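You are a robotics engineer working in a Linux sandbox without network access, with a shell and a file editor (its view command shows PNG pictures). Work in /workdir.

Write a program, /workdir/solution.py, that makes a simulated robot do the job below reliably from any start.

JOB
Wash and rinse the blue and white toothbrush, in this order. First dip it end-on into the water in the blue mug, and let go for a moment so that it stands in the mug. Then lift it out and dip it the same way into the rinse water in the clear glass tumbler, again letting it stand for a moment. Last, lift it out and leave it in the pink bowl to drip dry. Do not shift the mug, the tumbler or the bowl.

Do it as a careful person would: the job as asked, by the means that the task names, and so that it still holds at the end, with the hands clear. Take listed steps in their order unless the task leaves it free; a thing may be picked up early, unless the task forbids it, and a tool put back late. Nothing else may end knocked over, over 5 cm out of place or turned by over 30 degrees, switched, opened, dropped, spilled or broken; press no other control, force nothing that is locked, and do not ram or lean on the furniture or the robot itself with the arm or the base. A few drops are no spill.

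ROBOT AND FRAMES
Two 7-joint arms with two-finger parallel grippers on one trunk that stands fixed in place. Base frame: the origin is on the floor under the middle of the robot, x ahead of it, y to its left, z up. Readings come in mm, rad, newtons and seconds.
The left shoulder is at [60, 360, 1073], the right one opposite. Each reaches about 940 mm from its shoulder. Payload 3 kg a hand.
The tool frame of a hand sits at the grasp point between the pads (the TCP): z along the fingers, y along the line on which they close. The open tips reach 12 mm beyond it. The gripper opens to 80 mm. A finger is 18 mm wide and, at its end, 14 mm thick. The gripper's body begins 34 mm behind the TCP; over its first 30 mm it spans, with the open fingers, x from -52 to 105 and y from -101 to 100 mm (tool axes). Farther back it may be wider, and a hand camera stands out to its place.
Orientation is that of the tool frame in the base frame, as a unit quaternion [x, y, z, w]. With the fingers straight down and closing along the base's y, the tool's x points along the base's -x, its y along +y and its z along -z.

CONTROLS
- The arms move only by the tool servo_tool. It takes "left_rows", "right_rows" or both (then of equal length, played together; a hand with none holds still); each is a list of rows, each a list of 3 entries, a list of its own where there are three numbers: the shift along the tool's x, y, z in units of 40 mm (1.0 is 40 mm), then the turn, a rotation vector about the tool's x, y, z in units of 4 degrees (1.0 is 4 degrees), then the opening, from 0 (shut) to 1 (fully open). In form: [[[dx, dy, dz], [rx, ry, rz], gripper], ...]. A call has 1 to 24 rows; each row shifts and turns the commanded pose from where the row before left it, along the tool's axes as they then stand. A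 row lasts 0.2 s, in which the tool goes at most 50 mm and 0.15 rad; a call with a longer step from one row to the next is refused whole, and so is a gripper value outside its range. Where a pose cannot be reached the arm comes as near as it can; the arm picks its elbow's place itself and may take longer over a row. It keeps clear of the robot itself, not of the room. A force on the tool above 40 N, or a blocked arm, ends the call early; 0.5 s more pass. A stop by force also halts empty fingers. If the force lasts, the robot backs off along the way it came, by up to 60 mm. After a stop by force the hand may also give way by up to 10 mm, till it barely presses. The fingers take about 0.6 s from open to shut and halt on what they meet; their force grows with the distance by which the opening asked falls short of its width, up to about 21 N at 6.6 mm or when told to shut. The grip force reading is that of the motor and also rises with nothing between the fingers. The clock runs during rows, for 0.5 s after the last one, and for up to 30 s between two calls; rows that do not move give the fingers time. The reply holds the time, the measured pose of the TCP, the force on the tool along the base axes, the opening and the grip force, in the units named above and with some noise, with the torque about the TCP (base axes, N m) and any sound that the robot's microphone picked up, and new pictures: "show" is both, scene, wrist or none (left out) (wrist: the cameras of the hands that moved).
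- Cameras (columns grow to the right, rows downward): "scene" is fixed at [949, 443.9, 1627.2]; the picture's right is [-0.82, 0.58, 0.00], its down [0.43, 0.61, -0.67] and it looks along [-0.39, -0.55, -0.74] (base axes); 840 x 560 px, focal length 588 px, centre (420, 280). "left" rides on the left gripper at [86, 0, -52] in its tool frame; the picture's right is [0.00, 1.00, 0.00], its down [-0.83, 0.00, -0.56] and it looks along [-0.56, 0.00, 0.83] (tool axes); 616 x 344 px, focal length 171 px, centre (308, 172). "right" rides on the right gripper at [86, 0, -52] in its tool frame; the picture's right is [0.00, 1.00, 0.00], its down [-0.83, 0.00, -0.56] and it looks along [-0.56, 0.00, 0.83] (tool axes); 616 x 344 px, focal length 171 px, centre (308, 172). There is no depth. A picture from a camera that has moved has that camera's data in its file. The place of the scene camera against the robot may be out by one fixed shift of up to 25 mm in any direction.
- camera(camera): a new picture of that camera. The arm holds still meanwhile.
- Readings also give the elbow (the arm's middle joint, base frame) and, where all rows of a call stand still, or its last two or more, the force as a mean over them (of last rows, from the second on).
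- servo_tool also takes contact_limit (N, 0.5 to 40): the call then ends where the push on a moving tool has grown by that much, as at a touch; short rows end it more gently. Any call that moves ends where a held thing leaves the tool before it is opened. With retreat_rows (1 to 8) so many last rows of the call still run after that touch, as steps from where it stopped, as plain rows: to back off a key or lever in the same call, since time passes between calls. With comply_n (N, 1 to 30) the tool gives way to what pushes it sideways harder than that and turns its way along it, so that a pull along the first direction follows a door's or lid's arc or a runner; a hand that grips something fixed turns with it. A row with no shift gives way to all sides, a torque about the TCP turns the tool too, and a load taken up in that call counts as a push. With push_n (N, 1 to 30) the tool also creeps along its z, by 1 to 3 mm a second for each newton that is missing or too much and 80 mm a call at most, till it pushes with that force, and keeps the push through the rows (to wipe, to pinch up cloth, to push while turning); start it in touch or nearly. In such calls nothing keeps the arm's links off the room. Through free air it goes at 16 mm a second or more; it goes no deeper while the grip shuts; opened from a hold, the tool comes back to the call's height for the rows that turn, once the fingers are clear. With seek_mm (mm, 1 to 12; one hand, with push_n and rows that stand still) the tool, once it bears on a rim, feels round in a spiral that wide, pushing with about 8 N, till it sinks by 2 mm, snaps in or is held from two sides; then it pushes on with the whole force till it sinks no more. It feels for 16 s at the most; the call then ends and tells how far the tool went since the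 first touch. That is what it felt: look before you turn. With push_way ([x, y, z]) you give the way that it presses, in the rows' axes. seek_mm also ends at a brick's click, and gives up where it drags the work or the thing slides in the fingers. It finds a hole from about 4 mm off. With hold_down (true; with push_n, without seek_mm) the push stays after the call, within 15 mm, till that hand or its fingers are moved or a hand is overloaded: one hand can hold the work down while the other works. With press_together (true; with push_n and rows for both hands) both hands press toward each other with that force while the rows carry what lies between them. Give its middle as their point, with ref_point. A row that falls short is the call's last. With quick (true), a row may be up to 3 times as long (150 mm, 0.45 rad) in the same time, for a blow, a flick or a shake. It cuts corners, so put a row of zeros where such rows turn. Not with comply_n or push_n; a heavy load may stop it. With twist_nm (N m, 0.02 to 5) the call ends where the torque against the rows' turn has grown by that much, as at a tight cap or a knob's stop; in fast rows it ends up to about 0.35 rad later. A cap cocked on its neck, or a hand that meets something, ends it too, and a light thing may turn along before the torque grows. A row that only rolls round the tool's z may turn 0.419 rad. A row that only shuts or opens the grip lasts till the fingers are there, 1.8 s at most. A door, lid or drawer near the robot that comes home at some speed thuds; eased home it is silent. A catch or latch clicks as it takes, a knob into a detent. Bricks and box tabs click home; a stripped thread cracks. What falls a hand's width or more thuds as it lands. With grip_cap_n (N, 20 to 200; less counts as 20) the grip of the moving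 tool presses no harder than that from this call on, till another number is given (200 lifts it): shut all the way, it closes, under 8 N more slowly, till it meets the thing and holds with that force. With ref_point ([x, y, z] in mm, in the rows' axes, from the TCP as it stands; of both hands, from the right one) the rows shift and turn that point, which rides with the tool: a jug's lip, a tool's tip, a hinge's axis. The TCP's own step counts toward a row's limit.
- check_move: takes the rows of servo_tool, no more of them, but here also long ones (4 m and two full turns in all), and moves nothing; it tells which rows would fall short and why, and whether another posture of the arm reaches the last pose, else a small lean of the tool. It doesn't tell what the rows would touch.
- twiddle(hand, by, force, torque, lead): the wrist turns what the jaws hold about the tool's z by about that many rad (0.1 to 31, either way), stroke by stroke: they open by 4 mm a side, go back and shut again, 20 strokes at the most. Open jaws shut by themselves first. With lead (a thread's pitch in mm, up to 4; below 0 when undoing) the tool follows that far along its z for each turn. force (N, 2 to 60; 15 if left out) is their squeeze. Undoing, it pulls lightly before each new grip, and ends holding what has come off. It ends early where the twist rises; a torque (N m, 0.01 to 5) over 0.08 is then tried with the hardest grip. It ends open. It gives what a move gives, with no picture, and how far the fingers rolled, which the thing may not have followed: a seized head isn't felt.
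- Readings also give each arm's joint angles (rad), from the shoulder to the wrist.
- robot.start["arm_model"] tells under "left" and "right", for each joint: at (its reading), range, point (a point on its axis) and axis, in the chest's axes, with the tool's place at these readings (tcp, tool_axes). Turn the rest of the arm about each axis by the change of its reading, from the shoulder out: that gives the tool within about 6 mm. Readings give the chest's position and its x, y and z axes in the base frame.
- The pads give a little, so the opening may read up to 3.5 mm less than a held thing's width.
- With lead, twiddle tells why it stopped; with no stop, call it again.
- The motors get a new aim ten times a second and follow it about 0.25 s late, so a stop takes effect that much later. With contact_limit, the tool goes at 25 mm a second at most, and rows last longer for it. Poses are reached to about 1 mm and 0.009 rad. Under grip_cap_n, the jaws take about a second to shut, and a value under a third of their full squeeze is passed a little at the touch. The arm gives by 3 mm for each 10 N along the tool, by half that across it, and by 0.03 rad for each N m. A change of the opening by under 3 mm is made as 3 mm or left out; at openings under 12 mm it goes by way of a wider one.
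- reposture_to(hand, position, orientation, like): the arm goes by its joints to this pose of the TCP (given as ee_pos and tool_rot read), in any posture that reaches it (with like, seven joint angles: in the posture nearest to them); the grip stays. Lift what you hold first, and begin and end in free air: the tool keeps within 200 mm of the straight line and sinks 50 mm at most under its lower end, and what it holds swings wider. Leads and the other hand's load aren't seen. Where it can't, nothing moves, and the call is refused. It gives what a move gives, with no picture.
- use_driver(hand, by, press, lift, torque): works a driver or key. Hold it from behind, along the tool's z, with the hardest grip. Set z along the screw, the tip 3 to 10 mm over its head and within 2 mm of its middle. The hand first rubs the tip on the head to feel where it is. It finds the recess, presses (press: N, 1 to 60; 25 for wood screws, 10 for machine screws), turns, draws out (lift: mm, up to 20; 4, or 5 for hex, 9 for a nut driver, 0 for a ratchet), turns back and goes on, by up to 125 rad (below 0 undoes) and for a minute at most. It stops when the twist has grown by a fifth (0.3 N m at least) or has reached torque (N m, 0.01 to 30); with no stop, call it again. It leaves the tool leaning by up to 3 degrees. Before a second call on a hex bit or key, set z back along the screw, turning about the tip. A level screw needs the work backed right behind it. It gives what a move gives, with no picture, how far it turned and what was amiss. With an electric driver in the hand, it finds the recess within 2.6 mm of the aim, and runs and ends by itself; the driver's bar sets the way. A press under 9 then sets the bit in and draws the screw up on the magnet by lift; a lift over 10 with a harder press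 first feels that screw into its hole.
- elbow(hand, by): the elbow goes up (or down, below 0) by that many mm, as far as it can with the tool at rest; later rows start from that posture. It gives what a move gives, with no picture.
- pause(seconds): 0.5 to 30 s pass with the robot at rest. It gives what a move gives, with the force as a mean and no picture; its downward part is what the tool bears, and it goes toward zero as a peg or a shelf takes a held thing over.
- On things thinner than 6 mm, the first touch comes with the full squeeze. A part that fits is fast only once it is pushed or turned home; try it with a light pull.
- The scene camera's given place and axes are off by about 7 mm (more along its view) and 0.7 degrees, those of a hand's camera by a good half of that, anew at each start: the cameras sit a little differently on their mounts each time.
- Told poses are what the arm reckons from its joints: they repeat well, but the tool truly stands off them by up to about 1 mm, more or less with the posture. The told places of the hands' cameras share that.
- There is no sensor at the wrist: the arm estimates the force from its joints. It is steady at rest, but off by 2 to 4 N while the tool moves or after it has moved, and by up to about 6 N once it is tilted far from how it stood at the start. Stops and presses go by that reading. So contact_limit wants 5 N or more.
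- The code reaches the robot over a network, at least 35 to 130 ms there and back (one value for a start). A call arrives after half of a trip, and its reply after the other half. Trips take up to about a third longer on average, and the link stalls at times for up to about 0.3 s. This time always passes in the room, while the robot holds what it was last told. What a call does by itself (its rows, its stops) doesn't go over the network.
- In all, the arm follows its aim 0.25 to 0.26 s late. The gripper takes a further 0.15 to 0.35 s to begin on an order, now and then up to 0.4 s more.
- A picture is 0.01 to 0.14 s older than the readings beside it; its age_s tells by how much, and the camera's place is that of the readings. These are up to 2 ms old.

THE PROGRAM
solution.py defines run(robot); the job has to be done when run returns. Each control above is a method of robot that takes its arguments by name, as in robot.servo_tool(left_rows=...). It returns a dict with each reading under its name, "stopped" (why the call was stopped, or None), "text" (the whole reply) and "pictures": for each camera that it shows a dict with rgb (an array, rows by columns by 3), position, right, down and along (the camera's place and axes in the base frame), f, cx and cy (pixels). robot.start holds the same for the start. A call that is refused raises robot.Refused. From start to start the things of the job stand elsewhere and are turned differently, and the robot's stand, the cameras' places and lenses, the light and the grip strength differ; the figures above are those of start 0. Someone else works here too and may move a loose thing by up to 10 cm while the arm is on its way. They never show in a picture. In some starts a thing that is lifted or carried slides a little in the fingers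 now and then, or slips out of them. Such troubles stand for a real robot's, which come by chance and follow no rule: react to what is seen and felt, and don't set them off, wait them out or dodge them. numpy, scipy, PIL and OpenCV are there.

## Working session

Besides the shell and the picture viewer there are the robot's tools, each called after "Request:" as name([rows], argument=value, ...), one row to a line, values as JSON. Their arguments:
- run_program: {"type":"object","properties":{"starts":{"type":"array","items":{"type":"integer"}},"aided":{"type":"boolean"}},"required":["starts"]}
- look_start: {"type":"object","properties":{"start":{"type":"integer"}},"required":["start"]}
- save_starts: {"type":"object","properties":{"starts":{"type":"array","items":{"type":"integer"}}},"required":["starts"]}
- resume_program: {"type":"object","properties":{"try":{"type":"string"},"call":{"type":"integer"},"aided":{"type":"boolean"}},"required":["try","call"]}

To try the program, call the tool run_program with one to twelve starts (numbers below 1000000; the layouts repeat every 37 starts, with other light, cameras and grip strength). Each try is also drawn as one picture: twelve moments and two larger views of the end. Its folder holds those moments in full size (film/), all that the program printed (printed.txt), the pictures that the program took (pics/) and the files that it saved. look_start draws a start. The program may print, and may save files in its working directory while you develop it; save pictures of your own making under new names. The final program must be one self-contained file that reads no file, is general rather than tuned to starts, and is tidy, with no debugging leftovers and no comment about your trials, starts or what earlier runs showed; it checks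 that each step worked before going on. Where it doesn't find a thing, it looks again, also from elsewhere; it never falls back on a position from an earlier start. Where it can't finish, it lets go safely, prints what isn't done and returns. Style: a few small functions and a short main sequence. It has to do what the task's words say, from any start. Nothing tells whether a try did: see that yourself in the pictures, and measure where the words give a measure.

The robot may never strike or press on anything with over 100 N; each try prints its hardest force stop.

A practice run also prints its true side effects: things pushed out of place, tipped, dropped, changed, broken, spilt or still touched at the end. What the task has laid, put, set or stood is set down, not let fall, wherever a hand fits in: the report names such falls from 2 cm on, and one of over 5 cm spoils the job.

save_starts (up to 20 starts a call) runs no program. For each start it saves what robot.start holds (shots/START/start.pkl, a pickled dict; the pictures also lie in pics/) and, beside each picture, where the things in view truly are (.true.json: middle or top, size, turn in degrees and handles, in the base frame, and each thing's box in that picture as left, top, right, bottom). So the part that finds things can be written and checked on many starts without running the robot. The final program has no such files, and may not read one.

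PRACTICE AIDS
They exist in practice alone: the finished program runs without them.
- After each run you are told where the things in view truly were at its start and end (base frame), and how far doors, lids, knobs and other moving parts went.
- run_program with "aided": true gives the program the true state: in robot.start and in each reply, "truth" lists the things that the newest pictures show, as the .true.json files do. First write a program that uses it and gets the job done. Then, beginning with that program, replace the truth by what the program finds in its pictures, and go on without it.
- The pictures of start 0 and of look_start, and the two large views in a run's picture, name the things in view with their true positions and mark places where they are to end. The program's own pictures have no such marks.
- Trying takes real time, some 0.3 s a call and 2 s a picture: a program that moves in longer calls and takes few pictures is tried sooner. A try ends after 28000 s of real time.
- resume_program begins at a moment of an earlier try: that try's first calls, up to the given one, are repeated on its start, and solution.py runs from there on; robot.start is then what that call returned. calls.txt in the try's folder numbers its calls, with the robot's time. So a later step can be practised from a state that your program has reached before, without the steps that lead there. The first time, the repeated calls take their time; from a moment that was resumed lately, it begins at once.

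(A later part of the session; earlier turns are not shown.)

```bash
cd /workdir/dev; cat d_plan.py f_job.py; cat z_dev.py; cat build.sh
```

```text
# ---------------------------------------------------------------- planning

END_ON = Brush(np.array([2.0, 0.0, -24.0]), UP)  # the hold by the tail, in the tool frame
LEVEL_JAWS = np.array([-35, 0, 35, 145, 180, 215])  # rolls about the brush at which no finger is under it


class Stance(NamedTuple):
    """A way for an arm to hold the brush at some place, reached straight from a hover place."""
    merit: float
    arm: Arm
    brush: Brush
    hold: Brush         # the brush in the tool frame
    pos: np.ndarray
    rot: np.ndarray
    back: np.ndarray    # from there to the hover place
    joints: np.ndarray  # at the hover place

    def times(self, factor):
        return self._replace(merit=self.merit * factor)


def best(options):
    return max(options, key=lambda option: option.merit)


class Space:
    """The room left over the table."""

    def __init__(self, table, heights):
        self.table = table
        top = ndimage.binary_fill_holes(ndimage.binary_closing(heights > table - 30, iterations=8))
        self.inland = CELL * ndimage.distance_transform_edt(top)
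        heights = np.where(heights > table + 55, heights, ndimage.grey_opening(heights, 5))  # low specks are noise
        self.heights = np.where(heights > table + 25, heights, table)
        self.measure()

    def add(self, vessel):
        self.heights[np.linalg.norm(CELLS - vessel.rim[:2], axis=-1) < vessel.radius + 3] = vessel.rim[2]
        self.measure()

    def measure(self):
        self.field = CELL * ndimage.distance_transform_edt(
            self.table + CELL * np.arange(75) > np.where(self.heights > self.table, self.heights, 0)[..., None])

    def gaps(self, balls):
        cell = (balls[..., :3] - [*CELLS[0, 0], self.table]) / CELL
        return ndimage.map_coordinates(self.field, np.moveaxis(cell, -1, 0), order=1, cval=300) - balls[..., 3]

    def gap(self, balls):
        """The least gap to the things and to the table top."""
        return np.minimum(self.gaps(balls), balls[..., 2] - balls[..., 3] - self.table + 5).min(-1)

    def settled(self, brush):
        """A brush that is seen just over the table lies flat on it."""
        over = brush.at([0, LENGTH])[:, 2] - self.table - 4
        return Brush(brush.tail - over[0] * UP, unit(brush.way * [1, 1, 0])) if abs(over).max() < 9 else brush

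    def sheltered(self, points):
        """From 0 beyond the table's edge to 1 well within it."""
        cell = (points[..., :2] - CELLS[0, 0]) / CELL
        return np.minimum(ndimage.map_coordinates(self.inland, np.moveaxis(cell, -1, 0), order=1) / 150, 1)


def side_hold(along, slant):
    """A hold across the lying brush with the fingertips just over the table; slant: degrees about the jaws' line."""
    turn = rotmat(np.radians(-slant) * Y)
    way, down = turn @ X, turn @ UP * np.sign(turn[0, 0])
    return Brush((12 * down[2] + 9 * abs(down[0]) - 3.2) * down - along * way, way)


def tool_pose(brush, hold, roll):
    """The tool pose that has this hold at the brush's place, rolled about it by so many degrees."""
    across, jaws = rotmat(np.radians(roll) * brush.way) @ unit(np.cross(brush.way, UP)), unit(Y - hold.way[1] * hold.way)
    rot = np.column_stack([brush.way, across, np.cross(brush.way, across)]) @ [hold.way, jaws, np.cross(hold.way, jaws)]
    return brush.tail - rot @ hold.tail, rot


def tail_room(hold):
    """The gap between a hand with this hold and another that takes the tail end-on, or less if little blue shows."""
    poses = [tool_pose(Brush(0 * X, X), *how) for how in ((hold, 0), (END_ON, 90), (END_ON, 270))]
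    hands = placed(TOOL_BALLS, *map(np.array, zip(*poses)))
    return min(spacing(hands[0], hands[1:]).max(), -hold.tail @ hold.way - 47)


def stances(space, arm, wishes):
    """Rate (brush, hold, roll, back) wishes from 0 to 1 by clearance and ease; a number for back means along the tool."""
    pos, rot = map(np.array, zip(*(tool_pose(*wish[:3]) for wish in wishes)))
    back = np.array([wish[3] if np.ndim(wish[3]) else -wish[3] * r[:, 2] for wish, r in zip(wishes, rot)])
    merit, joints = np.zeros(len(pos)), np.zeros((len(pos), 7))
    gap = np.min([np.minimum(space.gap(placed(HAND_BALLS, at, rot)), space.gaps(placed(FINGER_BALLS, at + 12 * UP, rot)).min(1) + 5)
                  for at in pos + np.linspace(0, 1, 5)[:, None, None] * back], 0)
    fit = np.flatnonzero((gap > 6) & arm.may_reach(pos, rot) & arm.may_reach(pos + back, rot))
    for roll in (0.5, -2.2) if len(fit) else ():
        there, ease = arm.inverse(pos[fit], rot[fit], np.r_[arm.REST[:6], roll])
        above, ease_above = arm.inverse((pos + back)[fit], rot[fit], there)
        room = np.min([gap[fit], space.gap(arm.forearm(there)) - 10, space.gap(arm.forearm(above)) - 10], 0)
        worth = np.clip((room - 6) / 30, 0, 1) ** 0.7 * np.clip(np.minimum(ease, ease_above) / 0.5, 0, 1) ** 0.5
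        worth *= 0.85 + 0.15 * rot[fit, 2, 0] - 0.07 * abs(above[:, 4]) - 0.03 * abs(above[:, 6] - arm.REST[6])  # camera up, wrist straight
        better = worth > merit[fit]
        merit[fit[better]], joints[fit[better]] = worth[better], above[better]
    return [Stance(m, arm, *wish[:2], *rest) for m, wish, *rest in zip(merit, wishes, pos, rot, back, joints)]


def plan_puts(space, arms, vessels, hold=END_ON):
    """Each arm's best way to put the brush in the first vessel, such that it can be taken on to the others."""
    vessel, compass = vessels[0], ring(18)

    def round_the_compass(arm, how, hold, back):
        brushes = [vessel.leaning(way, how) for way in compass]
        options = stances(space, arm, [(brush, hold, roll, back(brush)) for brush in brushes for roll in LEVEL_JAWS])
        return [best(options[i:i + len(LEVEL_JAWS)]) for i in range(0, len(options), len(LEVEL_JAWS))]

    onward = np.ones(len(compass))
    if vessels[1:]:
        then = plan_puts(space, arms, vessels[1:])
        onward = np.max([[pick.merit * then[arm].merit for pick in round_the_compass(arm, vessel.rest, END_ON, lambda _: 70)] for arm in arms], 0)
        onward = (onward + ndimage.minimum_filter(onward, 3, mode="wrap") + 0.01) / 2
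    return {arm: best(map(Stance.times, round_the_compass(arm, vessel.put, hold, vessel.way_out), onward)) for arm in arms}


def plan_handover(space, giver, hold, taker):
    """The best pair of stances at which the giver offers the tail to the taker."""
    rolls = np.arange(0, 360, 45)
    ways = [rotmat(-taker.side * np.radians(turn) * UP) @ rotmat(np.radians(dip) * Y) @ X for turn in (45, 80) for dip in (15, 45)]
    brushes = [Brush(middle + space.table * UP - 95 * way, way)
               for middle in grid([560, 680], [-90, 90], [220, 300]).reshape(-1, 3) for way in ways]
    offers = stances(space, giver, [(brush, hold, roll, 70) for brush in brushes for roll in rolls])
    takes = stances(space, taker, [(brush, END_ON, roll + turn, 80) for turn in (90, 270) for brush in brushes for roll in rolls])
    pairs = [(offers[0].times(0), takes[0])]
    for offer, take in zip(2 * offers, takes):
        if offer.merit * take.merit:
            hands = [placed(TOOL_BALLS, s.pos[None], s.rot[None])[0] for s in (offer, take)]
            limbs = [s.arm.forearm(s.joints[None])[0] for s in (offer, take)]
            gap = min(spacing(*hands), spacing(limbs[0], np.vstack([hands[1], limbs[1]])) - 50, spacing(hands[0], limbs[1]) - 50)
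            over_table = 0.3 + 0.7 * space.sheltered(offer.brush.balls).mean()
            pairs.append((offer.times(take.merit * np.clip((gap - 3) / 20, 0, 1) * over_table), take))
    return max(pairs, key=lambda pair: pair[0].merit)


def plan_pick(space, arms, brush, puts):
    """The best way to pick the brush up: end-on by an arm that goes on with it, else across it.

    Where room is short the jaws come down askew and swivel the brush as they shut, or take it anywhere to move it."""
    wishes, factors = [], []
    for along, slant in product((10, *range(25, 170, 20), 180), (-18, 0, 22, 45, 162, 180, 202, 225)):
        hold = side_hold(along, slant)
        worth = np.interp(tail_room(hold), [10, 11, 25], [0.15, 0.35, 0.5])
        for skew in (0, -20, 20, -38, 38):
            swivel = [Brush(brush.at(along) - along * way, way) for way in rotmat(np.outer(np.radians([skew / 2, skew]), UP)) @ brush.way]
            if not skew or min(space.gaps(place.balls).min() for place in swivel) > 0:
                wishes.append((swivel[-1], hold, 180 * (slant > 90), 100 * UP))
                strain = abs(skew) / 100 + abs(along - 85) / 200 + abs((slant + 90) % 180 - 90) / 300
                factors.append(worth * max(1 - strain, 0.2))
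    options = []
    for arm, other in (arms, arms[::-1]):
        options += [pick.times(puts[arm].merit) for pick in stances(space, arm, [(brush, END_ON, roll, 70) for roll in LEVEL_JAWS])]
        options += map(Stance.times, stances(space, arm, wishes), (puts[other].merit + 0.05) * np.array(factors))
    return best(options)._replace(brush=brush)


def plan_relay(space, arm):
    """The best way to lay the held brush down where there is room to pick it up anew: flat, or else tip first."""
    middles = grid(np.arange(500, 760, 30), np.arange(-240, 300, 30), [space.table + 5]).reshape(-1, 3)
    flat = [Brush(middle - 95 * way, way) for middle in middles for way in ring(8)]
    balls = np.array([brush.balls for brush in flat])
    hands = placed(HAND_BALLS, *map(np.array, zip(*(tool_pose(brush, side_hold(85, 0), 0) for brush in flat))))
    room = space.gaps(np.hstack([balls, hands])).min(1).clip(0, 60) * space.sheltered(balls).min(1).clip(0, 0.4)
    wishes, factors = [], []
    for i, dip, roll in product(room.argsort()[-80:], (0, 0.3, 0.6), (0, 180)):
        way = unit(flat[i].way - dip * UP)
        wishes.append((Brush(flat[i].at(LENGTH) - LENGTH * way, way), arm.held, roll, 100 * UP))
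        factors.append(room[i] * 0.01 ** dip)
    return best(map(Stance.times, stances(space, arm, wishes), factors))


def route(space, arm, goal, others):
    """Closely spaced postures from here to the goal: the best of many bowed ways that keep clear of all else."""
    bows = RANDOM.normal([0, -0.15, 0, 0, 0, 0.1, 0], [0.3, 0.3, 0.01, 0.4, 0.1, 0.4, 0.1], (150, 7))
    bows *= np.linspace(0, 1.3, len(bows))[:, None]

    def ways(bows, count):
        part = np.linspace(0, 1, count)[:, None]
        return arm.joints + part * (goal - arm.joints) + np.sin(np.pi * part) ** 0.8 * bows[:, None]

    joints = ways(bows, 40)
    balls = arm.balls(joints.reshape(-1, 7))
    gap = np.minimum(space.gap(balls), spacing(balls[:, ::2], others[::2]) - 10).reshape(len(bows), -1)
    ease = np.minimum(np.minimum(joints - arm.low, arm.high - joints).min(-1), joints[..., 3] - 0.5)
    cost = np.linalg.norm(bows, axis=1) + 30 * (np.clip(1 - gap / 45, 0, None) ** 2).mean(1)
    if arm.held:  # keep the brush low over the table, in case it slips
        cost += (balls[:, -5, 2] / 400 - 2 * space.sheltered(balls[:, -5])).reshape(len(bows), -1).mean(1)
    cost[(gap.min(1) < min(gap[0, 0] - 3, gap[0, -1] - 3, 15)) | (ease.min(1) < min(ease[0, 0] - 0.01, 0.08))] = np.inf
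    if np.isinf(cost.min()):
        raise Trouble("there is no clear way for the arm")
    return ways(bows[[cost.argmin()]], 1000)[0]


# ---------------------------------------------------------------- the job

class Job:
    def __init__(self, robot):
        self.robot = robot
        self.arms = [Arm(robot, "left"), Arm(robot, "right")]
        self.vessels = vessels()
        self.space = None
        self.brush = None    # where it was last seen
        self.left_in = None  # the vessel in which it has been let go

    def other(self, arm):
        return self.arms[arm is self.arms[0]]

    def holder(self):
        return next((arm for arm in self.arms if arm.held), None)

    def travel(self, arm, joints, end):
        other = self.other(arm)
        others = other.balls(other.joints[None])[0]
        if self.brush and not self.holder():
            others = np.vstack([others, self.brush.balls])
        pos, rot = arm.forward(route(self.space, arm, joints, others))[:2]
        part = np.linspace(0, 1, len(pos))[:, None]
        arm.opening = 0 if arm.held else AJAR
        stop = arm.servo(arm.rows(pos + (1 - part) * (arm.pos - pos[0]) + part * (end - pos[-1]), rot, 36))
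        if stop or np.linalg.norm(arm.pos - end) > 15:
            raise Trouble(f"the {arm.name} arm has not arrived ({stop})")

    def hover(self, stance):
        if stance.merit <= 0:
            raise Trouble("the place is out of reach or too cramped")
        self.travel(stance.arm, stance.joints, stance.pos + stance.back)

    def park(self, arm):
        place = np.array([400, 400 * arm.side, 1260])
        if np.linalg.norm(arm.pos - place) > 20:
            self.travel(arm, arm.inverse(place[None], FINGERS_DOWN[None], np.r_[arm.REST[:6], 0])[0][0], place)

    def room(self, arm, pos, rot):
        """The gap that the hand at this pose leaves to the things and to the other hand."""
        other = self.other(arm)
        hand, other_hand = placed(TOOL_BALLS, np.array([pos, other.pos]), np.array([rot, other.rot]))
        return min(self.space.gap(hand[:len(HAND_BALLS)]), spacing(hand, other_hand))

    def allows(self, stance, pos, rot):
        """Will this pose do in place of the planned one?"""
        near = np.linalg.norm(pos - stance.pos) < 25 and np.linalg.norm(rotvec(rot.T @ stance.rot)) < 0.25
        return near and self.room(stance.arm, pos, rot) > 2

    def survey(self):
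        """Look the table over with empty hands, each time from other places."""
        self.withdraw()
        self.brush = None
        rows = scan(self.robot, self.arms, RANDOM.uniform([-30, -30, 0], 30) * bool(self.space))
        views = [view for row in rows for view in row]
        self.space = Space(*relief([cloud(*pair) for row in rows for pair in zip(row, row[1:])]))
        for i, vessel in enumerate(self.vessels):
            vessel.rim = find_vessel(views, vessel, self.vessels[:i], self.space.table)
            self.space.add(vessel)
        self.brush = self.space.settled(search_brush(views, self.space.heights, self.vessels))

    def glance(self):
        """Look for a lost brush from where the hands are."""
        reply = self.robot.pause(seconds=1.5)
        for arm in self.arms:
            arm.read(reply)
        if not self.holder():
            self.brush = self.space.settled(search_brush([arm.look() for arm in self.arms], self.space.heights, self.vessels))

    def sidestep(self, arm):
        """Move the hand aside, where there is room, so that its next view gives depth."""
        shift = max((-45, 45, -25, 25), key=lambda y: min(self.room(arm, arm.pos + y * arm.rot[:, 1], arm.rot), 15) + abs(y) / 9)
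        arm.move(arm.pos + shift * arm.rot[:, 1])

    def close_in(self, stance, guesses):
        """Bring the open fingers round the brush by sight; tells whether the plan still fits what they have seen."""
        arm = stance.arm
        views = [arm.look()]
        self.sidestep(arm)
        for left in (0.6, 0.07, 0):
            views.append(arm.look())
            seen = fit_brush(views, guesses, sure=0.45)
            if rate_brushes(views[-1:], seen.at(ANCHORS)[None]) < 0.3:
                raise Trouble("the brush has moved")
            self.brush = self.space.settled(seen)
            guesses = [self.brush]
            pos, rot = arm.aligned(self.brush, stance.brush.within(stance.pos, stance.rot))
            if not self.allows(stance, pos, rot):
                return False
            if left or stance.hold is END_ON:
                arm.creep(pos + left * stance.back, rot)
            else:
                arm.touch_down(pos, rot)
        return True

    def grasp(self, stance, guesses):
        """Take the brush, or else back off; tells whether it is held."""
        arm = stance.arm
        self.hover(stance)
        try:
            if self.close_in(stance, guesses):
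                arm.grip(0)
                if not 4 < arm.width < 20:
                    raise Trouble("the fingers have missed the brush")
                arm.held = stance.hold
        finally:
            if not arm.held:
                arm.grip(AJAR)
                arm.back_off(stance)
        return bool(arm.held)

    def pick(self, vessels):
        stance = plan_pick(self.space, self.arms, self.brush, plan_puts(self.space, self.arms, vessels))
        arm, inside = stance.arm, [vessel for vessel in self.vessels if vessel.contains(self.brush)]
        self.park(self.other(arm))
        if self.grasp(stance, [self.brush]):
            self.left_in = None
            arm.move(arm.pos + (inside[0].way_out(self.brush) if inside else 140 * UP), step=14)

    def hand_over(self, giver):
        offer, take = plan_handover(self.space, giver, giver.held, self.other(giver))
        self.park(take.arm)
        self.hover(offer)
        giver.move(offer.pos, offer.rot)
        if self.grasp(take, giver.slipped()):
            giver.grip(AJAR)
            giver.back_off(offer)
            self.park(giver)
        else:
            giver.held = self.brush.within(giver.pos, giver.rot)

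    def lay_down(self, arm):
        stance = plan_relay(self.space, arm)
        self.park(self.other(arm))
        self.hover(stance)
        arm.creep(stance.pos, stance.rot)
        self.brush = arm.carried(arm.held)
        arm.grip(AJAR)
        arm.back_off(stance)

    def stays(self, vessel, view):
        """Is the vessel where it was? If not, note its new place."""
        rim = find_rim([view], vessel, [other for other in self.vessels if other is not vessel], vessel.rim, 130)
        if np.linalg.norm(rim - vessel.rim) < 12:
            return True
        vessel.rim = rim
        self.space.add(vessel)
        return False

    def put(self, stance, vessel):
        """Stand the brush in the vessel and draw the hand away, unless the plan no longer fits what the hand sees."""
        arm = stance.arm
        self.park(self.other(arm))
        self.hover(stance)
        view = arm.look()
        arm.held = fit_brush([view], arm.slipped(), (arm.rot * [2.5, 1, 2.5]).T).within(arm.pos, arm.rot)
        pos, rot = arm.aligned(stance.brush, arm.held)
        if not (self.stays(vessel, view) and self.allows(stance, pos, rot)):
            return
        arm.move(pos + stance.back, rot)
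        try:
            arm.creep(pos, rot)
            arm.grip(0.75)
            self.left_in, self.brush = vessel, stance.brush
            self.robot.pause(seconds=2)
        finally:
            arm.move(pos + stance.back)
        view = arm.look()
        self.sidestep(arm)
        self.brush = fit_brush([view, arm.look()], vessel.resting(), sure=0.3)

    def advance(self, vessels):
        """Take the next step towards the first of these vessels."""
        arm = self.holder()
        if not arm:
            self.pick(vessels)
        elif tail_room(arm.held) > 6:
            self.hand_over(arm)
        elif arm.held.way[2] > 0.8 and (stance := plan_puts(self.space, self.arms, vessels, arm.held)[arm]).merit:
            self.put(stance, vessels[0])
        else:
            self.lay_down(arm)
            self.glance()

    def stand_in(self, vessels):
        """Get the brush to stand in the first of these vessels, looking anew after each mishap; tells whether it does."""
        mishaps = 0
        for _ in range(20):
            try:
                if self.brush and mishaps % 2:
                    self.glance()
                elif mishaps or not self.brush:
                    self.survey()
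                if self.left_in is vessels[0] and vessels[0].contains(self.brush):
                    return True
                self.advance(vessels)
                mishaps = 0
            except (Trouble, self.robot.Refused) as trouble:
                print(f"On the way to the {vessels[0].name}: {trouble}.")
                mishaps += 1
                if mishaps > 5:
                    break
        return False

    def withdraw(self):
        """Lay down what is still held and take the hands away."""
        if self.holder():
            self.lay_down(self.holder())
        for arm in sorted(self.arms, key=lambda arm: -arm.pos[2]) if self.space else ():
            self.park(arm)


def run(robot):
    job = Job(robot)
    to_do = list(job.vessels)
    while to_do and job.stand_in(to_do):
        to_do.pop(0)
    try:
        job.withdraw()
    except (Trouble, robot.Refused) as trouble:
        print(f"Not done: taking the hands away, as {trouble}.")
    for vessel in to_do:
        print(f"Not done: putting the brush in the {vessel.name}.")


import pickle, time, traceback
from scipy.optimize import least_squares
def true_brush(t):
    h, c, yaw = np.array(t['handles'][0]), np.array(t['centre']), np.radians(t['yaw'])
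    def fr(x): return Rotation.from_euler('ZYX', [x[2], x[0], x[1]]).as_matrix()
    def res(x):
        R = fr(x)
        return np.r_[(R @ [38, 0, 4] - (c - h)) / .5, (np.degrees(np.arccos(np.clip(R[2, 2], -1, 1))) - t['tilt']) / .4, (x[2] - yaw) / .006,
                     (184 * abs(R[2, 0]) + 6 + 11 * np.hypot(R[2, 1], R[2, 2]) ** 2 - np.diff(t['foot_top_z'])[0]) / 4]
    p0 = -np.arcsin(np.clip((c - h)[2] / 38.2, -1, 1))
    x = min((least_squares(res, [p0, r, yaw]) for r in (.1, 1.6, -1.6, 3)), key=lambda r: r.cost).x
    R = fr(x); p = (h + c - R @ [38, 0, 4]) / 2
    return Brush(p - 57 * R[:, 0], R[:, 0])
class DEV:
    T = {}; log = []; n = 0; lines = []
def say(*a):
    DEV.lines.append(' '.join(map(str, a)))
class Spy:
    def __init__(s, robot):
        s._r = robot; s.start = robot.start; s.Refused = robot.Refused; s.note(robot.start, 'start')
    def note(s, r, name):
        for t in r.get('truth') or []:
            o = DEV.T.get(t['name'])
            if o and t['name'] not in ('toothbrush', 'book', 'map bundle') and np.linalg.norm(np.subtract(o['centre'], t['centre'])) > 1.9: print(DEV.n, 'MOVED', t['name'], o['centre'], t['centre'])
            DEV.T[t['name']] = t
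        b = [t for t in r.get('truth') or [] if t['name'] == 'toothbrush']
        say(DEV.n, name, r.get('clock'), r.get('stopped'), *[(np.round(r[h + '_ee_pos']).tolist(), r[h + '_gripper_width']) for h in ('left', 'right') if h + '_ee_pos' in r],
            *[(t['handles'][0], t['yaw'], t['tilt'], t['foot_top_z']) for t in b])
        if r.get('stopped') and not ('as was asked' in r['stopped'] and '/pick' in DEV.stage): print(DEV.n, 'STOP', DEV.stage, r['stopped'][:80])
    def __getattr__(s, name):
        def call(**k):
            r = getattr(s._r, name)(**k); DEV.n += 1; s.note(r, name); return r
        return call
_vinit = View.__init__
def _init(self, picture, arm=None):
    _vinit(self, picture, arm)
    self.meta = dict(sum=int(picture['rgb'].sum()), place=self.place, axes=self.axes, f=self.f, centre=self.centre, n=DEV.n, T=dict(DEV.T),
                     arm=arm and dict(name=arm.name, pos=arm.pos, rot=arm.rot, width=arm.width, held=arm.held and tuple(arm.held), shift=arm.camera_shift))
View.__init__ = _init
def plain(a):
    if isinstance(a, Brush): return ('brush', tuple(a))
    if isinstance(a, Vessel): return ('vessel', a.name, a.rim)
    if isinstance(a, View): return ('view', a.meta)
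    if isinstance(a, list): return [plain(x) for x in a]
    return a
def true_rim(T, name):
    t = T[name]; rim = np.array([*t['centre'][:2], t['foot_top_z'][1]])
    if name == 'mug': rim[:2] -= 18.5 * np.array([np.cos(np.radians(t['yaw'])), np.sin(np.radians(t['yaw']))])
    return rim
def spy(name):
    f = globals()[name]
    def g(*a, **k):
        if DEV.depth: return f(*a, **k)
        e = dict(fn=name, args=[plain(x) for x in a], n=DEV.n, stage=DEV.stage, out=None, T=dict(DEV.T)); DEV.log.append(e); DEV.depth += 1
        try: out = f(*a, **k)
        finally: DEV.depth -= 1
        e['out'] = plain(out)
        if isinstance(out, Brush):
            err = []; sc = round(float(rate_brushes(a[0], out.at(ANCHORS)[None])[0]), 2)
            if 'toothbrush' in DEV.T:
                t = true_brush(DEV.T['toothbrush']); err = [(out.at(s) - t.at(s)).round() for s in (22, 100, 190)]
                if np.linalg.norm(err[0]) > 12 or np.linalg.norm(err[2]) > 25: print(DEV.n, 'ERR', DEV.stage, len(a[0]), sc, err[0], err[2])
            say('   ', name, DEV.stage, len(a[0]), 'score', sc, out.tail.round(), out.way.round(2), 'err', *err)
        else:
            err = (out - true_rim(DEV.T, a[1].name)).round(1) if a[1].name in DEV.T else 0 * X
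            say('   ', name, a[1].name, out.round(), 'err', err)
            if np.linalg.norm(err) > 7: print(DEV.n, 'ERR', name, a[1].name, err)
        return out
    globals()[name] = g
DEV.depth = 0; DEV.stage = ''
for _n in ('find_vessel', 'find_rim', 'search_brush', 'fit_brush'): spy(_n)
def stage(name):
    f = getattr(Job, name)
    def g(self, *a):
        old = DEV.stage; DEV.stage = old + '/' + name
        if name != 'park': say('==', DEV.stage, *[(x.arm.name, round(float(x.merit), 2), x.pos.round(), x.hold.tail.round(), x.hold.way.round(2)) for x in a if isinstance(x, Stance) and name == 'hover'])
        if not old: DEV.seq.append(name[:4])
        try: return f(self, *a)
        except Trouble as t:
            say('!!', DEV.stage, t)
            if not old: DEV.seq[-1] += '!%d' % DEV.n
            raise
        finally: DEV.stage = old
    setattr(Job, name, g)
DEV.seq = []
for _n in ('survey', 'glance', 'grasp', 'pick', 'hand_over', 'lay_down', 'put', 'hover', 'park', 'withdraw'): stage(_n)
_relief = relief
def relief(c):
    out = _relief(c); DEV.log.append(dict(fn='relief', out=out, n=DEV.n)); return out
_run = run
def run(robot):
    try: _run(Spy(robot))
    except Exception: print(traceback.format_exc()[-700:])
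    print(*DEV.seq)
    pickle.dump(DEV.log, open('log.pkl', 'wb')); open('trace.txt', 'w').write('\n'.join(DEV.lines))
#!/bin/bash
cd /workdir/dev; cat a_base.py b_arm.py c_things.py c_see.py d_plan.py f_job.py $1 > ../solution.py; python -m py_compile ../solution.py && wc -l ../solution.py
```

```bash
cd /workdir/dev; ./build.sh z_dev.py; ls ../runs | tail -5
```

```text
993 ../solution.py
010_start125
010_start132
010_start135
010_start137
010_start142
```

Request:
run_program(starts=[121,118,132,113,114,116,119,120,122,123], aided=true)

```text
start 121: the program ran to its end; ended at 243 s after 96 calls; force stops 0; side effects: none; picture: runs/011_start121/film.png
truly, at the start (base frame, mm): toothbrush middle [617.0, -28.0, 758.0], turned 23.0 degrees; mug middle [864.0, 147.0, 797.0], turned -74.0 degrees; tumbler middle [690.0, 126.0, 796.0], turned -121.0 degrees; pink bowl middle [835.0, -230.0, 899.0], turned 90.0 degrees; spray bottle trigger middle [857.0, 350.0, 975.0], turned to -0.0 degrees (shut 0.0, open 20.0)
truly, at the end (base frame, mm): toothbrush middle [796.0, -224.0, 922.0], turned -17.0 degrees; mug middle [864.0, 146.0, 797.0], turned -76.0 degrees; tumbler middle [690.0, 126.0, 796.0], turned -121.0 degrees; pink bowl middle [835.0, -230.0, 899.0], turned 90.0 degrees
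truly, parts that move: spray bottle trigger turns from 0 (shut) to 20 (open) degrees: -0 at the start, -0 to -0 on the way, -0 at the end; dial scale pan slides from -2 (shut) to 20 (open) mm: -0 at the start, -0 to -0 on the way, -0 at the end
surv pick hand put pick put pick put with

start 118: the program ran to its end; ended at 239 s after 96 calls; force stops 0; side effects: none; picture: runs/011_start118/film.png
truly, at the start (base frame, mm): toothbrush middle [783.0, -114.0, 758.0], turned 71.0 degrees; mug middle [582.0, 33.0, 797.0], turned -91.0 degrees; tumbler middle [447.0, 61.0, 796.0], turned -2.0 degrees; pink bowl middle [930.0, 135.0, 899.0], turned 180.0 degrees; spray bottle trigger middle [351.0, 157.0, 975.0], turned to -0.0 degrees (shut 0.0, open 20.0); lid middle [385.0, 315.0, 891.0], turned -160.0 degrees; spray bottle middle [385.0, 170.0, 885.0], turned 20.0 degrees; dial scale pan middle [464.0, 445.0, 888.0], slid to -0.0 (shut -2.0, open 20.0); wipes canister middle [385.0, 315.0, 821.0], turned -160.0 degrees; black tea tin middle [625.0, 295.0, 807.0], turned -165.0 degrees
truly, at the end (base frame, mm): toothbrush middle [889.0, 129.0, 924.0], turned -2.0 degrees; mug middle [582.0, 33.0, 797.0], turned -91.0 degrees; tumbler middle [447.0, 61.0, 796.0], turned -2.0 degrees; pink bowl middle [930.0, 135.0, 899.0], turned -180.0 degrees; lid middle [385.0, 315.0, 891.0], turned -160.0 degrees; spray bottle trigger middle [351.0, 157.0, 975.0], turned to -0.0 degrees (shut 0.0, open 20.0); dial scale pan middle [464.0, 445.0, 888.0], slid to -0.0 (shut -2.0, open 20.0)
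truly, parts that move: spray bottle trigger turns from 0 (shut) to 20 (open) degrees: -0 at the start, -0 to -0 on the way, -0 at the end; dial scale pan slides from -2 (shut) to 20 (open) mm: -0 at the start, -0 to -0 on the way, -0 at the end
surv pick hand put pick put pick put with

start 132: the program ran to its end; ended at 234 s after 95 calls; force stops 0; side effects: none; picture: runs/011_start132/film.png
truly, at the start (base frame, mm): toothbrush middle [709.0, 117.0, 758.0], turned 90.0 degrees; mug middle [835.0, -19.0, 797.0], turned 34.0 degrees; tumbler middle [800.0, 110.0, 796.0], turned 90.0 degrees; pink bowl middle [835.0, -280.0, 899.0], turned 90.0 degrees; spray bottle trigger middle [857.0, 299.0, 975.0], turned to -0.0 degrees (shut 0.0, open 20.0); book middle [850.0, -312.0, 842.0], turned 114.0 degrees
truly, at the end (base frame, mm): toothbrush middle [819.0, -243.0, 920.0], turned -62.0 degrees; mug middle [835.0, -19.0, 797.0], turned 34.0 degrees; tumbler middle [800.0, 110.0, 796.0], turned 90.0 degrees; pink bowl middle [835.0, -280.0, 899.0], turned 90.0 degrees
truly, parts that move: spray bottle trigger turns from 0 (shut) to 20 (open) degrees: -0 at the start, -0 to -0 on the way, -0 at the end; dial scale pan slides from -2 (shut) to 20 (open) mm: -0 at the start, -0 to -0 on the way, -0 at the end
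surv pick hand put pick put pick put with

start 113: the program ran to its end; ended at 252 s after 98 calls; force stops 0; side effects: none; picture: runs/011_start113/film.png
truly, at the start (base frame, mm): toothbrush middle [647.0, 21.0, 758.0], turned 15.0 degrees; mug middle [834.0, 79.0, 797.0], turned -120.0 degrees; tumbler middle [728.0, 222.0, 796.0], turned 64.0 degrees; pink bowl middle [835.0, -180.0, 899.0], turned 90.0 degrees; spray bottle trigger middle [857.0, 399.0, 975.0], turned to -0.0 degrees (shut 0.0, open 20.0)
truly, at the end (base frame, mm): toothbrush middle [797.0, -189.0, 922.0], turned 2.0 degrees; mug middle [835.0, 79.0, 797.0], turned -122.0 degrees; tumbler middle [728.0, 222.0, 796.0], turned 64.0 degrees; pink bowl middle [835.0, -180.0, 899.0], turned 90.0 degrees
truly, parts that move: spray bottle trigger turns from 0 (shut) to 20 (open) degrees: -0 at the start, -0 to -0 on the way, -0 at the end
surv pick hand put pick put pick put with

start 114: the program ran to its end; ended at 265 s after 110 calls; force stops 0; side effects: none; picture: runs/011_start114/film.png
truly, at the start (base frame, mm): toothbrush middle [628.0, 7.0, 758.0], turned -61.0 degrees; mug middle [860.0, 5.0, 797.0], turned 86.0 degrees; tumbler middle [717.0, 209.0, 796.0], turned 149.0 degrees; pink bowl middle [835.0, -280.0, 899.0], turned 90.0 degrees
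truly, at the end (base frame, mm): toothbrush middle [805.0, -252.0, 919.0], turned -40.0 degrees; mug middle [861.0, 5.0, 797.0], turned 85.0 degrees; tumbler middle [717.0, 209.0, 796.0], turned 149.0 degrees; pink bowl middle [835.0, -280.0, 899.0], turned 90.0 degrees
truly, parts that move: spray bottle trigger turns from 0 (shut) to 20 (open) degrees: -0 at the start, -0 to -0 on the way, -0 at the end
25 STOP /pick stopped in row 7 (right hand): the held thing left the tool; the commanded pose 
On the way to the mug: the brush has slipped out of the fingers.
surv pick!25 glan pick hand put pick put pick put with

start 116: the program ran to its end; ended at 239 s after 95 calls; force stops 0; side effects: none; picture: runs/011_start116/film.png
truly, at the start (base frame, mm): toothbrush middle [649.0, 80.0, 758.0], turned -125.0 degrees; mug middle [826.0, 59.0, 797.0], turned -54.0 degrees; tumbler middle [864.0, 194.0, 796.0], turned -9.0 degrees; pink bowl middle [835.0, -230.0, 899.0], turned 90.0 degrees
truly, at the end (base frame, mm): toothbrush middle [796.0, -224.0, 922.0], turned -17.0 degrees; mug middle [826.0, 57.0, 797.0], turned -56.0 degrees; tumbler middle [864.0, 193.0, 796.0], turned -10.0 degrees; pink bowl middle [835.0, -230.0, 899.0], turned 90.0 degrees
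truly, parts that move: spray bottle trigger turns from 0 (shut) to 20 (open) degrees: -0 at the start, -0 to -0 on the way, -0 at the end; dial scale pan slides from -2 (shut) to 20 (open) mm: -0 at the start, -0 to -0 on the way, -0 at the end
61 MOVED mug [826.0, 59.0, 797.0] [826.0, 57.0, 798.0]
surv pick hand put pick put pick put with

start 119: the program ran to its end; ended at 290 s after 113 calls; force stops 0; side effects: none; picture: runs/011_start119/film.png
truly, at the start (base frame, mm): toothbrush middle [582.0, -1.0, 758.0], turned -84.0 degrees; mug middle [833.0, -8.0, 797.0], turned -117.0 degrees; tumbler middle [755.0, 126.0, 796.0], turned 161.0 degrees; pink bowl middle [835.0, -230.0, 899.0], turned 90.0 degrees
truly, at the end (base frame, mm): toothbrush middle [818.0, -194.0, 921.0], turned -60.0 degrees; mug middle [833.0, -8.0, 797.0], turned -117.0 degrees; tumbler middle [755.0, 126.0, 796.0], turned 161.0 degrees; pink bowl middle [835.0, -230.0, 899.0], turned 90.0 degrees
truly, parts that move: spray bottle trigger turns from 0 (shut) to 20 (open) degrees: -0 at the start, -0 to -0 on the way, -0 at the end; dial scale pan slides from -2 (shut) to 20 (open) mm: -0 at the start, -0 to -0 on the way, -0 at the end
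19 ERR /pick/grasp 3 0.54 [-33.  -6.  -0.] [-96. -26.  -0.]
On the way to the mug: the brush has moved.
surv pick!21 glan pick hand put pick put pick put with

start 120: the program ran to its end; ended at 353 s after 84 calls; force stops 0; side effects: none; picture: runs/011_start120/film.png
truly, at the start (base frame, mm): toothbrush middle [656.0, 234.0, 758.0], turned -88.0 degrees; mug middle [660.0, 4.0, 797.0], turned 76.0 degrees; tumbler middle [754.0, 283.0, 796.0], turned -67.0 degrees; pink bowl middle [835.0, -230.0, 899.0], turned 90.0 degrees; book middle [850.0, -262.0, 842.0], turned 114.0 degrees; spray bottle trigger middle [857.0, 349.0, 975.0], turned to -0.0 degrees (shut 0.0, open 20.0)
truly, at the end (base frame, mm): toothbrush middle [656.0, 234.0, 758.0], turned -88.0 degrees; mug middle [660.0, 4.0, 797.0], turned 76.0 degrees; tumbler middle [754.0, 283.0, 796.0], turned -67.0 degrees; pink bowl middle [835.0, -230.0, 899.0], turned 90.0 degrees
truly, parts that move: spray bottle trigger turns from 0 (shut) to 20 (open) degrees: -0 at the start, -0 to -0 on the way, -0 at the end
On the way to the mug: the tumbler is not to be seen.
On the way to the mug: the tumbler is not to be seen.
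On the way to the mug: the tumbler is not to be seen.
On the way to the mug: the tumbler is not to be seen.
On the way to the mug: the tumbler is not to be seen.
On the way to the mug: the tumbler is not to be seen.
Not done: putting the brush in the mug.
Not done: putting the brush in the tumbler.
Not done: putting the brush in the pink bowl.
surv!12 surv!26 surv!40 surv!54 surv!68 surv!82 with

start 122: the program ran to its end; ended at 267 s after 108 calls; force stops 0; side effects: none; picture: runs/011_start122/film.png
truly, at the start (base frame, mm): toothbrush middle [599.0, -138.0, 758.0], turned 176.0 degrees; mug middle [848.0, 20.0, 797.0], turned 52.0 degrees; tumbler middle [834.0, 180.0, 796.0], turned 74.0 degrees; pink bowl middle [835.0, -230.0, 899.0], turned 90.0 degrees; spray bottle trigger middle [857.0, 349.0, 975.0], turned to -0.0 degrees (shut 0.0, open 20.0)
truly, at the end (base frame, mm): toothbrush middle [796.0, -218.0, 922.0], turned -18.0 degrees; mug middle [848.0, 19.0, 797.0], turned 50.0 degrees; tumbler middle [836.0, 180.0, 796.0], turned 72.0 degrees; pink bowl middle [835.0, -230.0, 899.0], turned 90.0 degrees
truly, parts that move: spray bottle trigger turns from 0 (shut) to 20 (open) degrees: -0 at the start, -0 to -0 on the way, -0 at the end; dial scale pan slides from -2 (shut) to 20 (open) mm: -0 at the start, -0 to -0 on the way, -0 at the end
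21 ERR /pick/grasp 4 0.59 [-57.  -9.   0.] [-57.  -4.   2.]
On the way to the mug: the brush has moved.
95 MOVED tumbler [834.0, 180.0, 796.0] [836.0, 180.0, 796.0]
surv pick!23 glan pick hand put pick put pick put with

start 123: the program ran to its end; ended at 255 s after 98 calls; force stops 0; side effects: none; picture: runs/011_start123/film.png
truly, at the start (base frame, mm): toothbrush middle [628.0, -32.0, 758.0], turned -60.0 degrees; mug middle [634.0, 187.0, 797.0], turned 92.0 degrees; tumbler middle [850.0, 220.0, 796.0], turned -69.0 degrees; pink bowl middle [835.0, -180.0, 899.0], turned 90.0 degrees
truly, at the end (base frame, mm): toothbrush middle [795.0, -175.0, 922.0], turned -1.0 degrees; mug middle [634.0, 187.0, 797.0], turned 92.0 degrees; tumbler middle [850.0, 220.0, 796.0], turned -70.0 degrees; pink bowl middle [835.0, -180.0, 899.0], turned 90.0 degrees
truly, parts that move: spray bottle trigger turns from 0 (shut) to 20 (open) degrees: -0 at the start, -0 to -0 on the way, -0 at the end; dial scale pan slides from -2 (shut) to 20 (open) mm: -0 at the start, -0 to -0 on the way, -0 at the end
88 ERR find_rim pink bowl [-7.2  1.8  4.5]
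surv pick hand put pick put pick put with
```

```bash
cd /workdir/dev; cat lab.py; cat t_rim.py; cat t_show.py; ls ../runs/011_start120 ../runs/011_start120/pics | head -50
```

```text
import pickle,sys,glob,os,time,json
import common
src=open('z_dev.py').read()
exec(''.join(open(f).read() for f in ('a_base.py','b_arm.py','c_things.py','c_see.py' if os.path.exists('c_see.py') else 'c_see0.py','d_plan.py'))+src[:src.index('class DEV')])
def logs(run): return pickle.load(open(f'../runs/{run}/log.pkl','rb'))
_idx={}
def index(run):
    f=f'../runs/{run}/sums.pkl'
    if run not in _idx:
        if not os.path.exists(f): pickle.dump({int(cv2.imread(p).sum()):p for p in glob.glob(f'../runs/{run}/pics/*.png')},open(f,'wb'))
        _idx[run]=pickle.load(open(f,'rb'))
    return _idx[run]
class FakeArm: pass
def mkview(run,m):
    p=index(run)[m['sum']]; a=None
    if m['arm']:
        a=FakeArm(); a.__dict__.update(m['arm']); a.camera_shift=a.shift; a.held=a.held and Brush(*a.held)
    v=View(dict(rgb=cv2.imread(p)[...,::-1].copy(),f=m['f'],cx=m['centre'][0],cy=m['centre'][1],right=m['axes'][:,0],down=m['axes'][:,1],along=m['axes'][:,2],position=m['place']-(a.rot@a.shift if a else 0)),a)
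    v.meta=m; v.path=p; return v
def unplain(run,a):
    if isinstance(a,list): return [unplain(run,x) for x in a]
    if isinstance(a,tuple) and isinstance(a[0],str):
        if a[0]=='view': return mkview(run,a[1])
        if a[0]=='brush': return Brush(*a[1])
        v=[v for v in vessels() if v.name==a[1]][0]; v.rim=a[2]; return v
    return a
def true_rim(T,name):
    t=T[name]; rim=np.array([*t['centre'][:2],t['foot_top_z'][1]])
    if name=='mug': rim[:2]-=18.5*np.array([np.cos(np.radians(t['yaw'])),np.sin(np.radians(t['yaw']))])
    return rim
def strip(v,b,k=3):
    s=np.arange(-15,205,1/k); t=np.arange(-16,16,1/k); c=b.at(s); side=unit(np.cross(b.way,c-v.place))
    im=cv2.remap(v.rgb,v.pixels(c[None]+t[:,None,None]*side[None]).astype('f4'),None,cv2.INTER_CUBIC)
    for x in (0,24,95,150,190): im[:8,int((x+15)*k)]=(255,255,0); im[-8:,int((x+15)*k)]=(255,255,0)
    for y in (-7.5,0,7.5): im[int((y+16)*k),::12]=(255,0,0)
    return im

def scan_views(run):
    e=[e for e in logs(run) if e['fn']=='find_vessel'][0]
    return unplain(run,e['args'][0]),e['T']
def old_views(s):
    import data
    P=data.views(s); return [View(p) for p in P['left']+P['right']],common.truth(s%37)
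from lab import *
import warnings; warnings.simplefilter('ignore')
ims=[]
for run in sys.argv[1:]:
    for e in logs(run):
        if e['fn']!='find_rim': continue
        views,v,others,mid,span=[unplain(run,a) for a in e['args']]
        tr=true_rim(e['T'],v.name); err=None if e['out'] is None else (e['out']-tr).round()
        pts,sc=rate_rims(views,v,mid,span,v.radius/35); near=np.linalg.norm((pts-tr)[:,:2],axis=1)<5
        V=views[0]; d=tr-V.place
        bad=err is None or np.linalg.norm(err[:2])>5
        print(run[-3:],e['n'],v.name,'err',err,'best %.2f true %.2f'%(sc.max(),sc[near].max() if near.any() else -1),'elev %.0f dist %.0f'%(np.degrees(np.arcsin(-d[2]/np.linalg.norm(d))),np.linalg.norm(d)),'px',V.pixels(tr).round(),'BAD'*int(bad))
        if bad and np.linalg.norm(mid-tr)<12:
            im=V.rgb.copy()
            for p in V.pixels(tr+v.radius*ring(40)): cv2.circle(im,tuple(int(x) for x in p.clip(-999,999)),1,(0,255,0),-1)
            cv2.putText(im,f"{run[-3:]} {e['n']}",(5,18),0,.6,(255,255,0),2); ims.append(im)
common.sheet(ims[::max(1,len(ims)//12)][:12],'z.jpg',3)
from lab import *
ims=[]
for a in sys.argv[2:]:
    r,n,*i=a.split(':'); run=sys.argv[1]+'_start'+r
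    e=[e for e in logs(run) if e['fn'] in('fit_brush','search_brush') and e['n']==int(n)][0]
    V=unplain(run,e['args'][0])[int(i[0]) if i else -1]; o=e['out'] and unplain(run,e['out']); im=V.rgb.copy()
    t=true_brush(e['T']['toothbrush']) if 'toothbrush' in e['T'] else None
    for b,col in((t,(0,255,0)),(o,(255,0,0))):
        if b:
            for p in V.pixels(b.at(np.array([0,24,95,190]))): cv2.circle(im,tuple(int(x) for x in p.clip(-999,999)),2,col,-1)
    cv2.putText(im,a+(' true %.2f'%rate_brushes([V],t.at(ANCHORS)[None])[0] if t else ''),(5,18),0,.6,(255,255,0),2); ims.append(im)
common.sheet(ims,'z.jpg',3)
../runs/011_start120:
calls.txt
film
film.png
log.pkl
pics
printed.txt
solution.py
trace.txt

../runs/011_start120/pics:
000_left.json
000_left.png
000_right.json
000_right.png
000_scene.json
000_scene.png
001_left.json
001_left.png
001_right.json
001_right.png
003_left.json
003_left.png
003_right.json
003_right.png
004_left.json
004_left.png
004_right.json
004_right.png
005_left.json
005_left.png
005_right.json
005_right.png
007_left.json
007_left.png
007_right.json
007_right.png
008_left.json
008_left.png
008_right.json
008_right.png
009_left.json
009_left.png
009_right.json
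009_right.png
011_left.json
011_left.png
011_right.json
011_right.png
012_left.json
```

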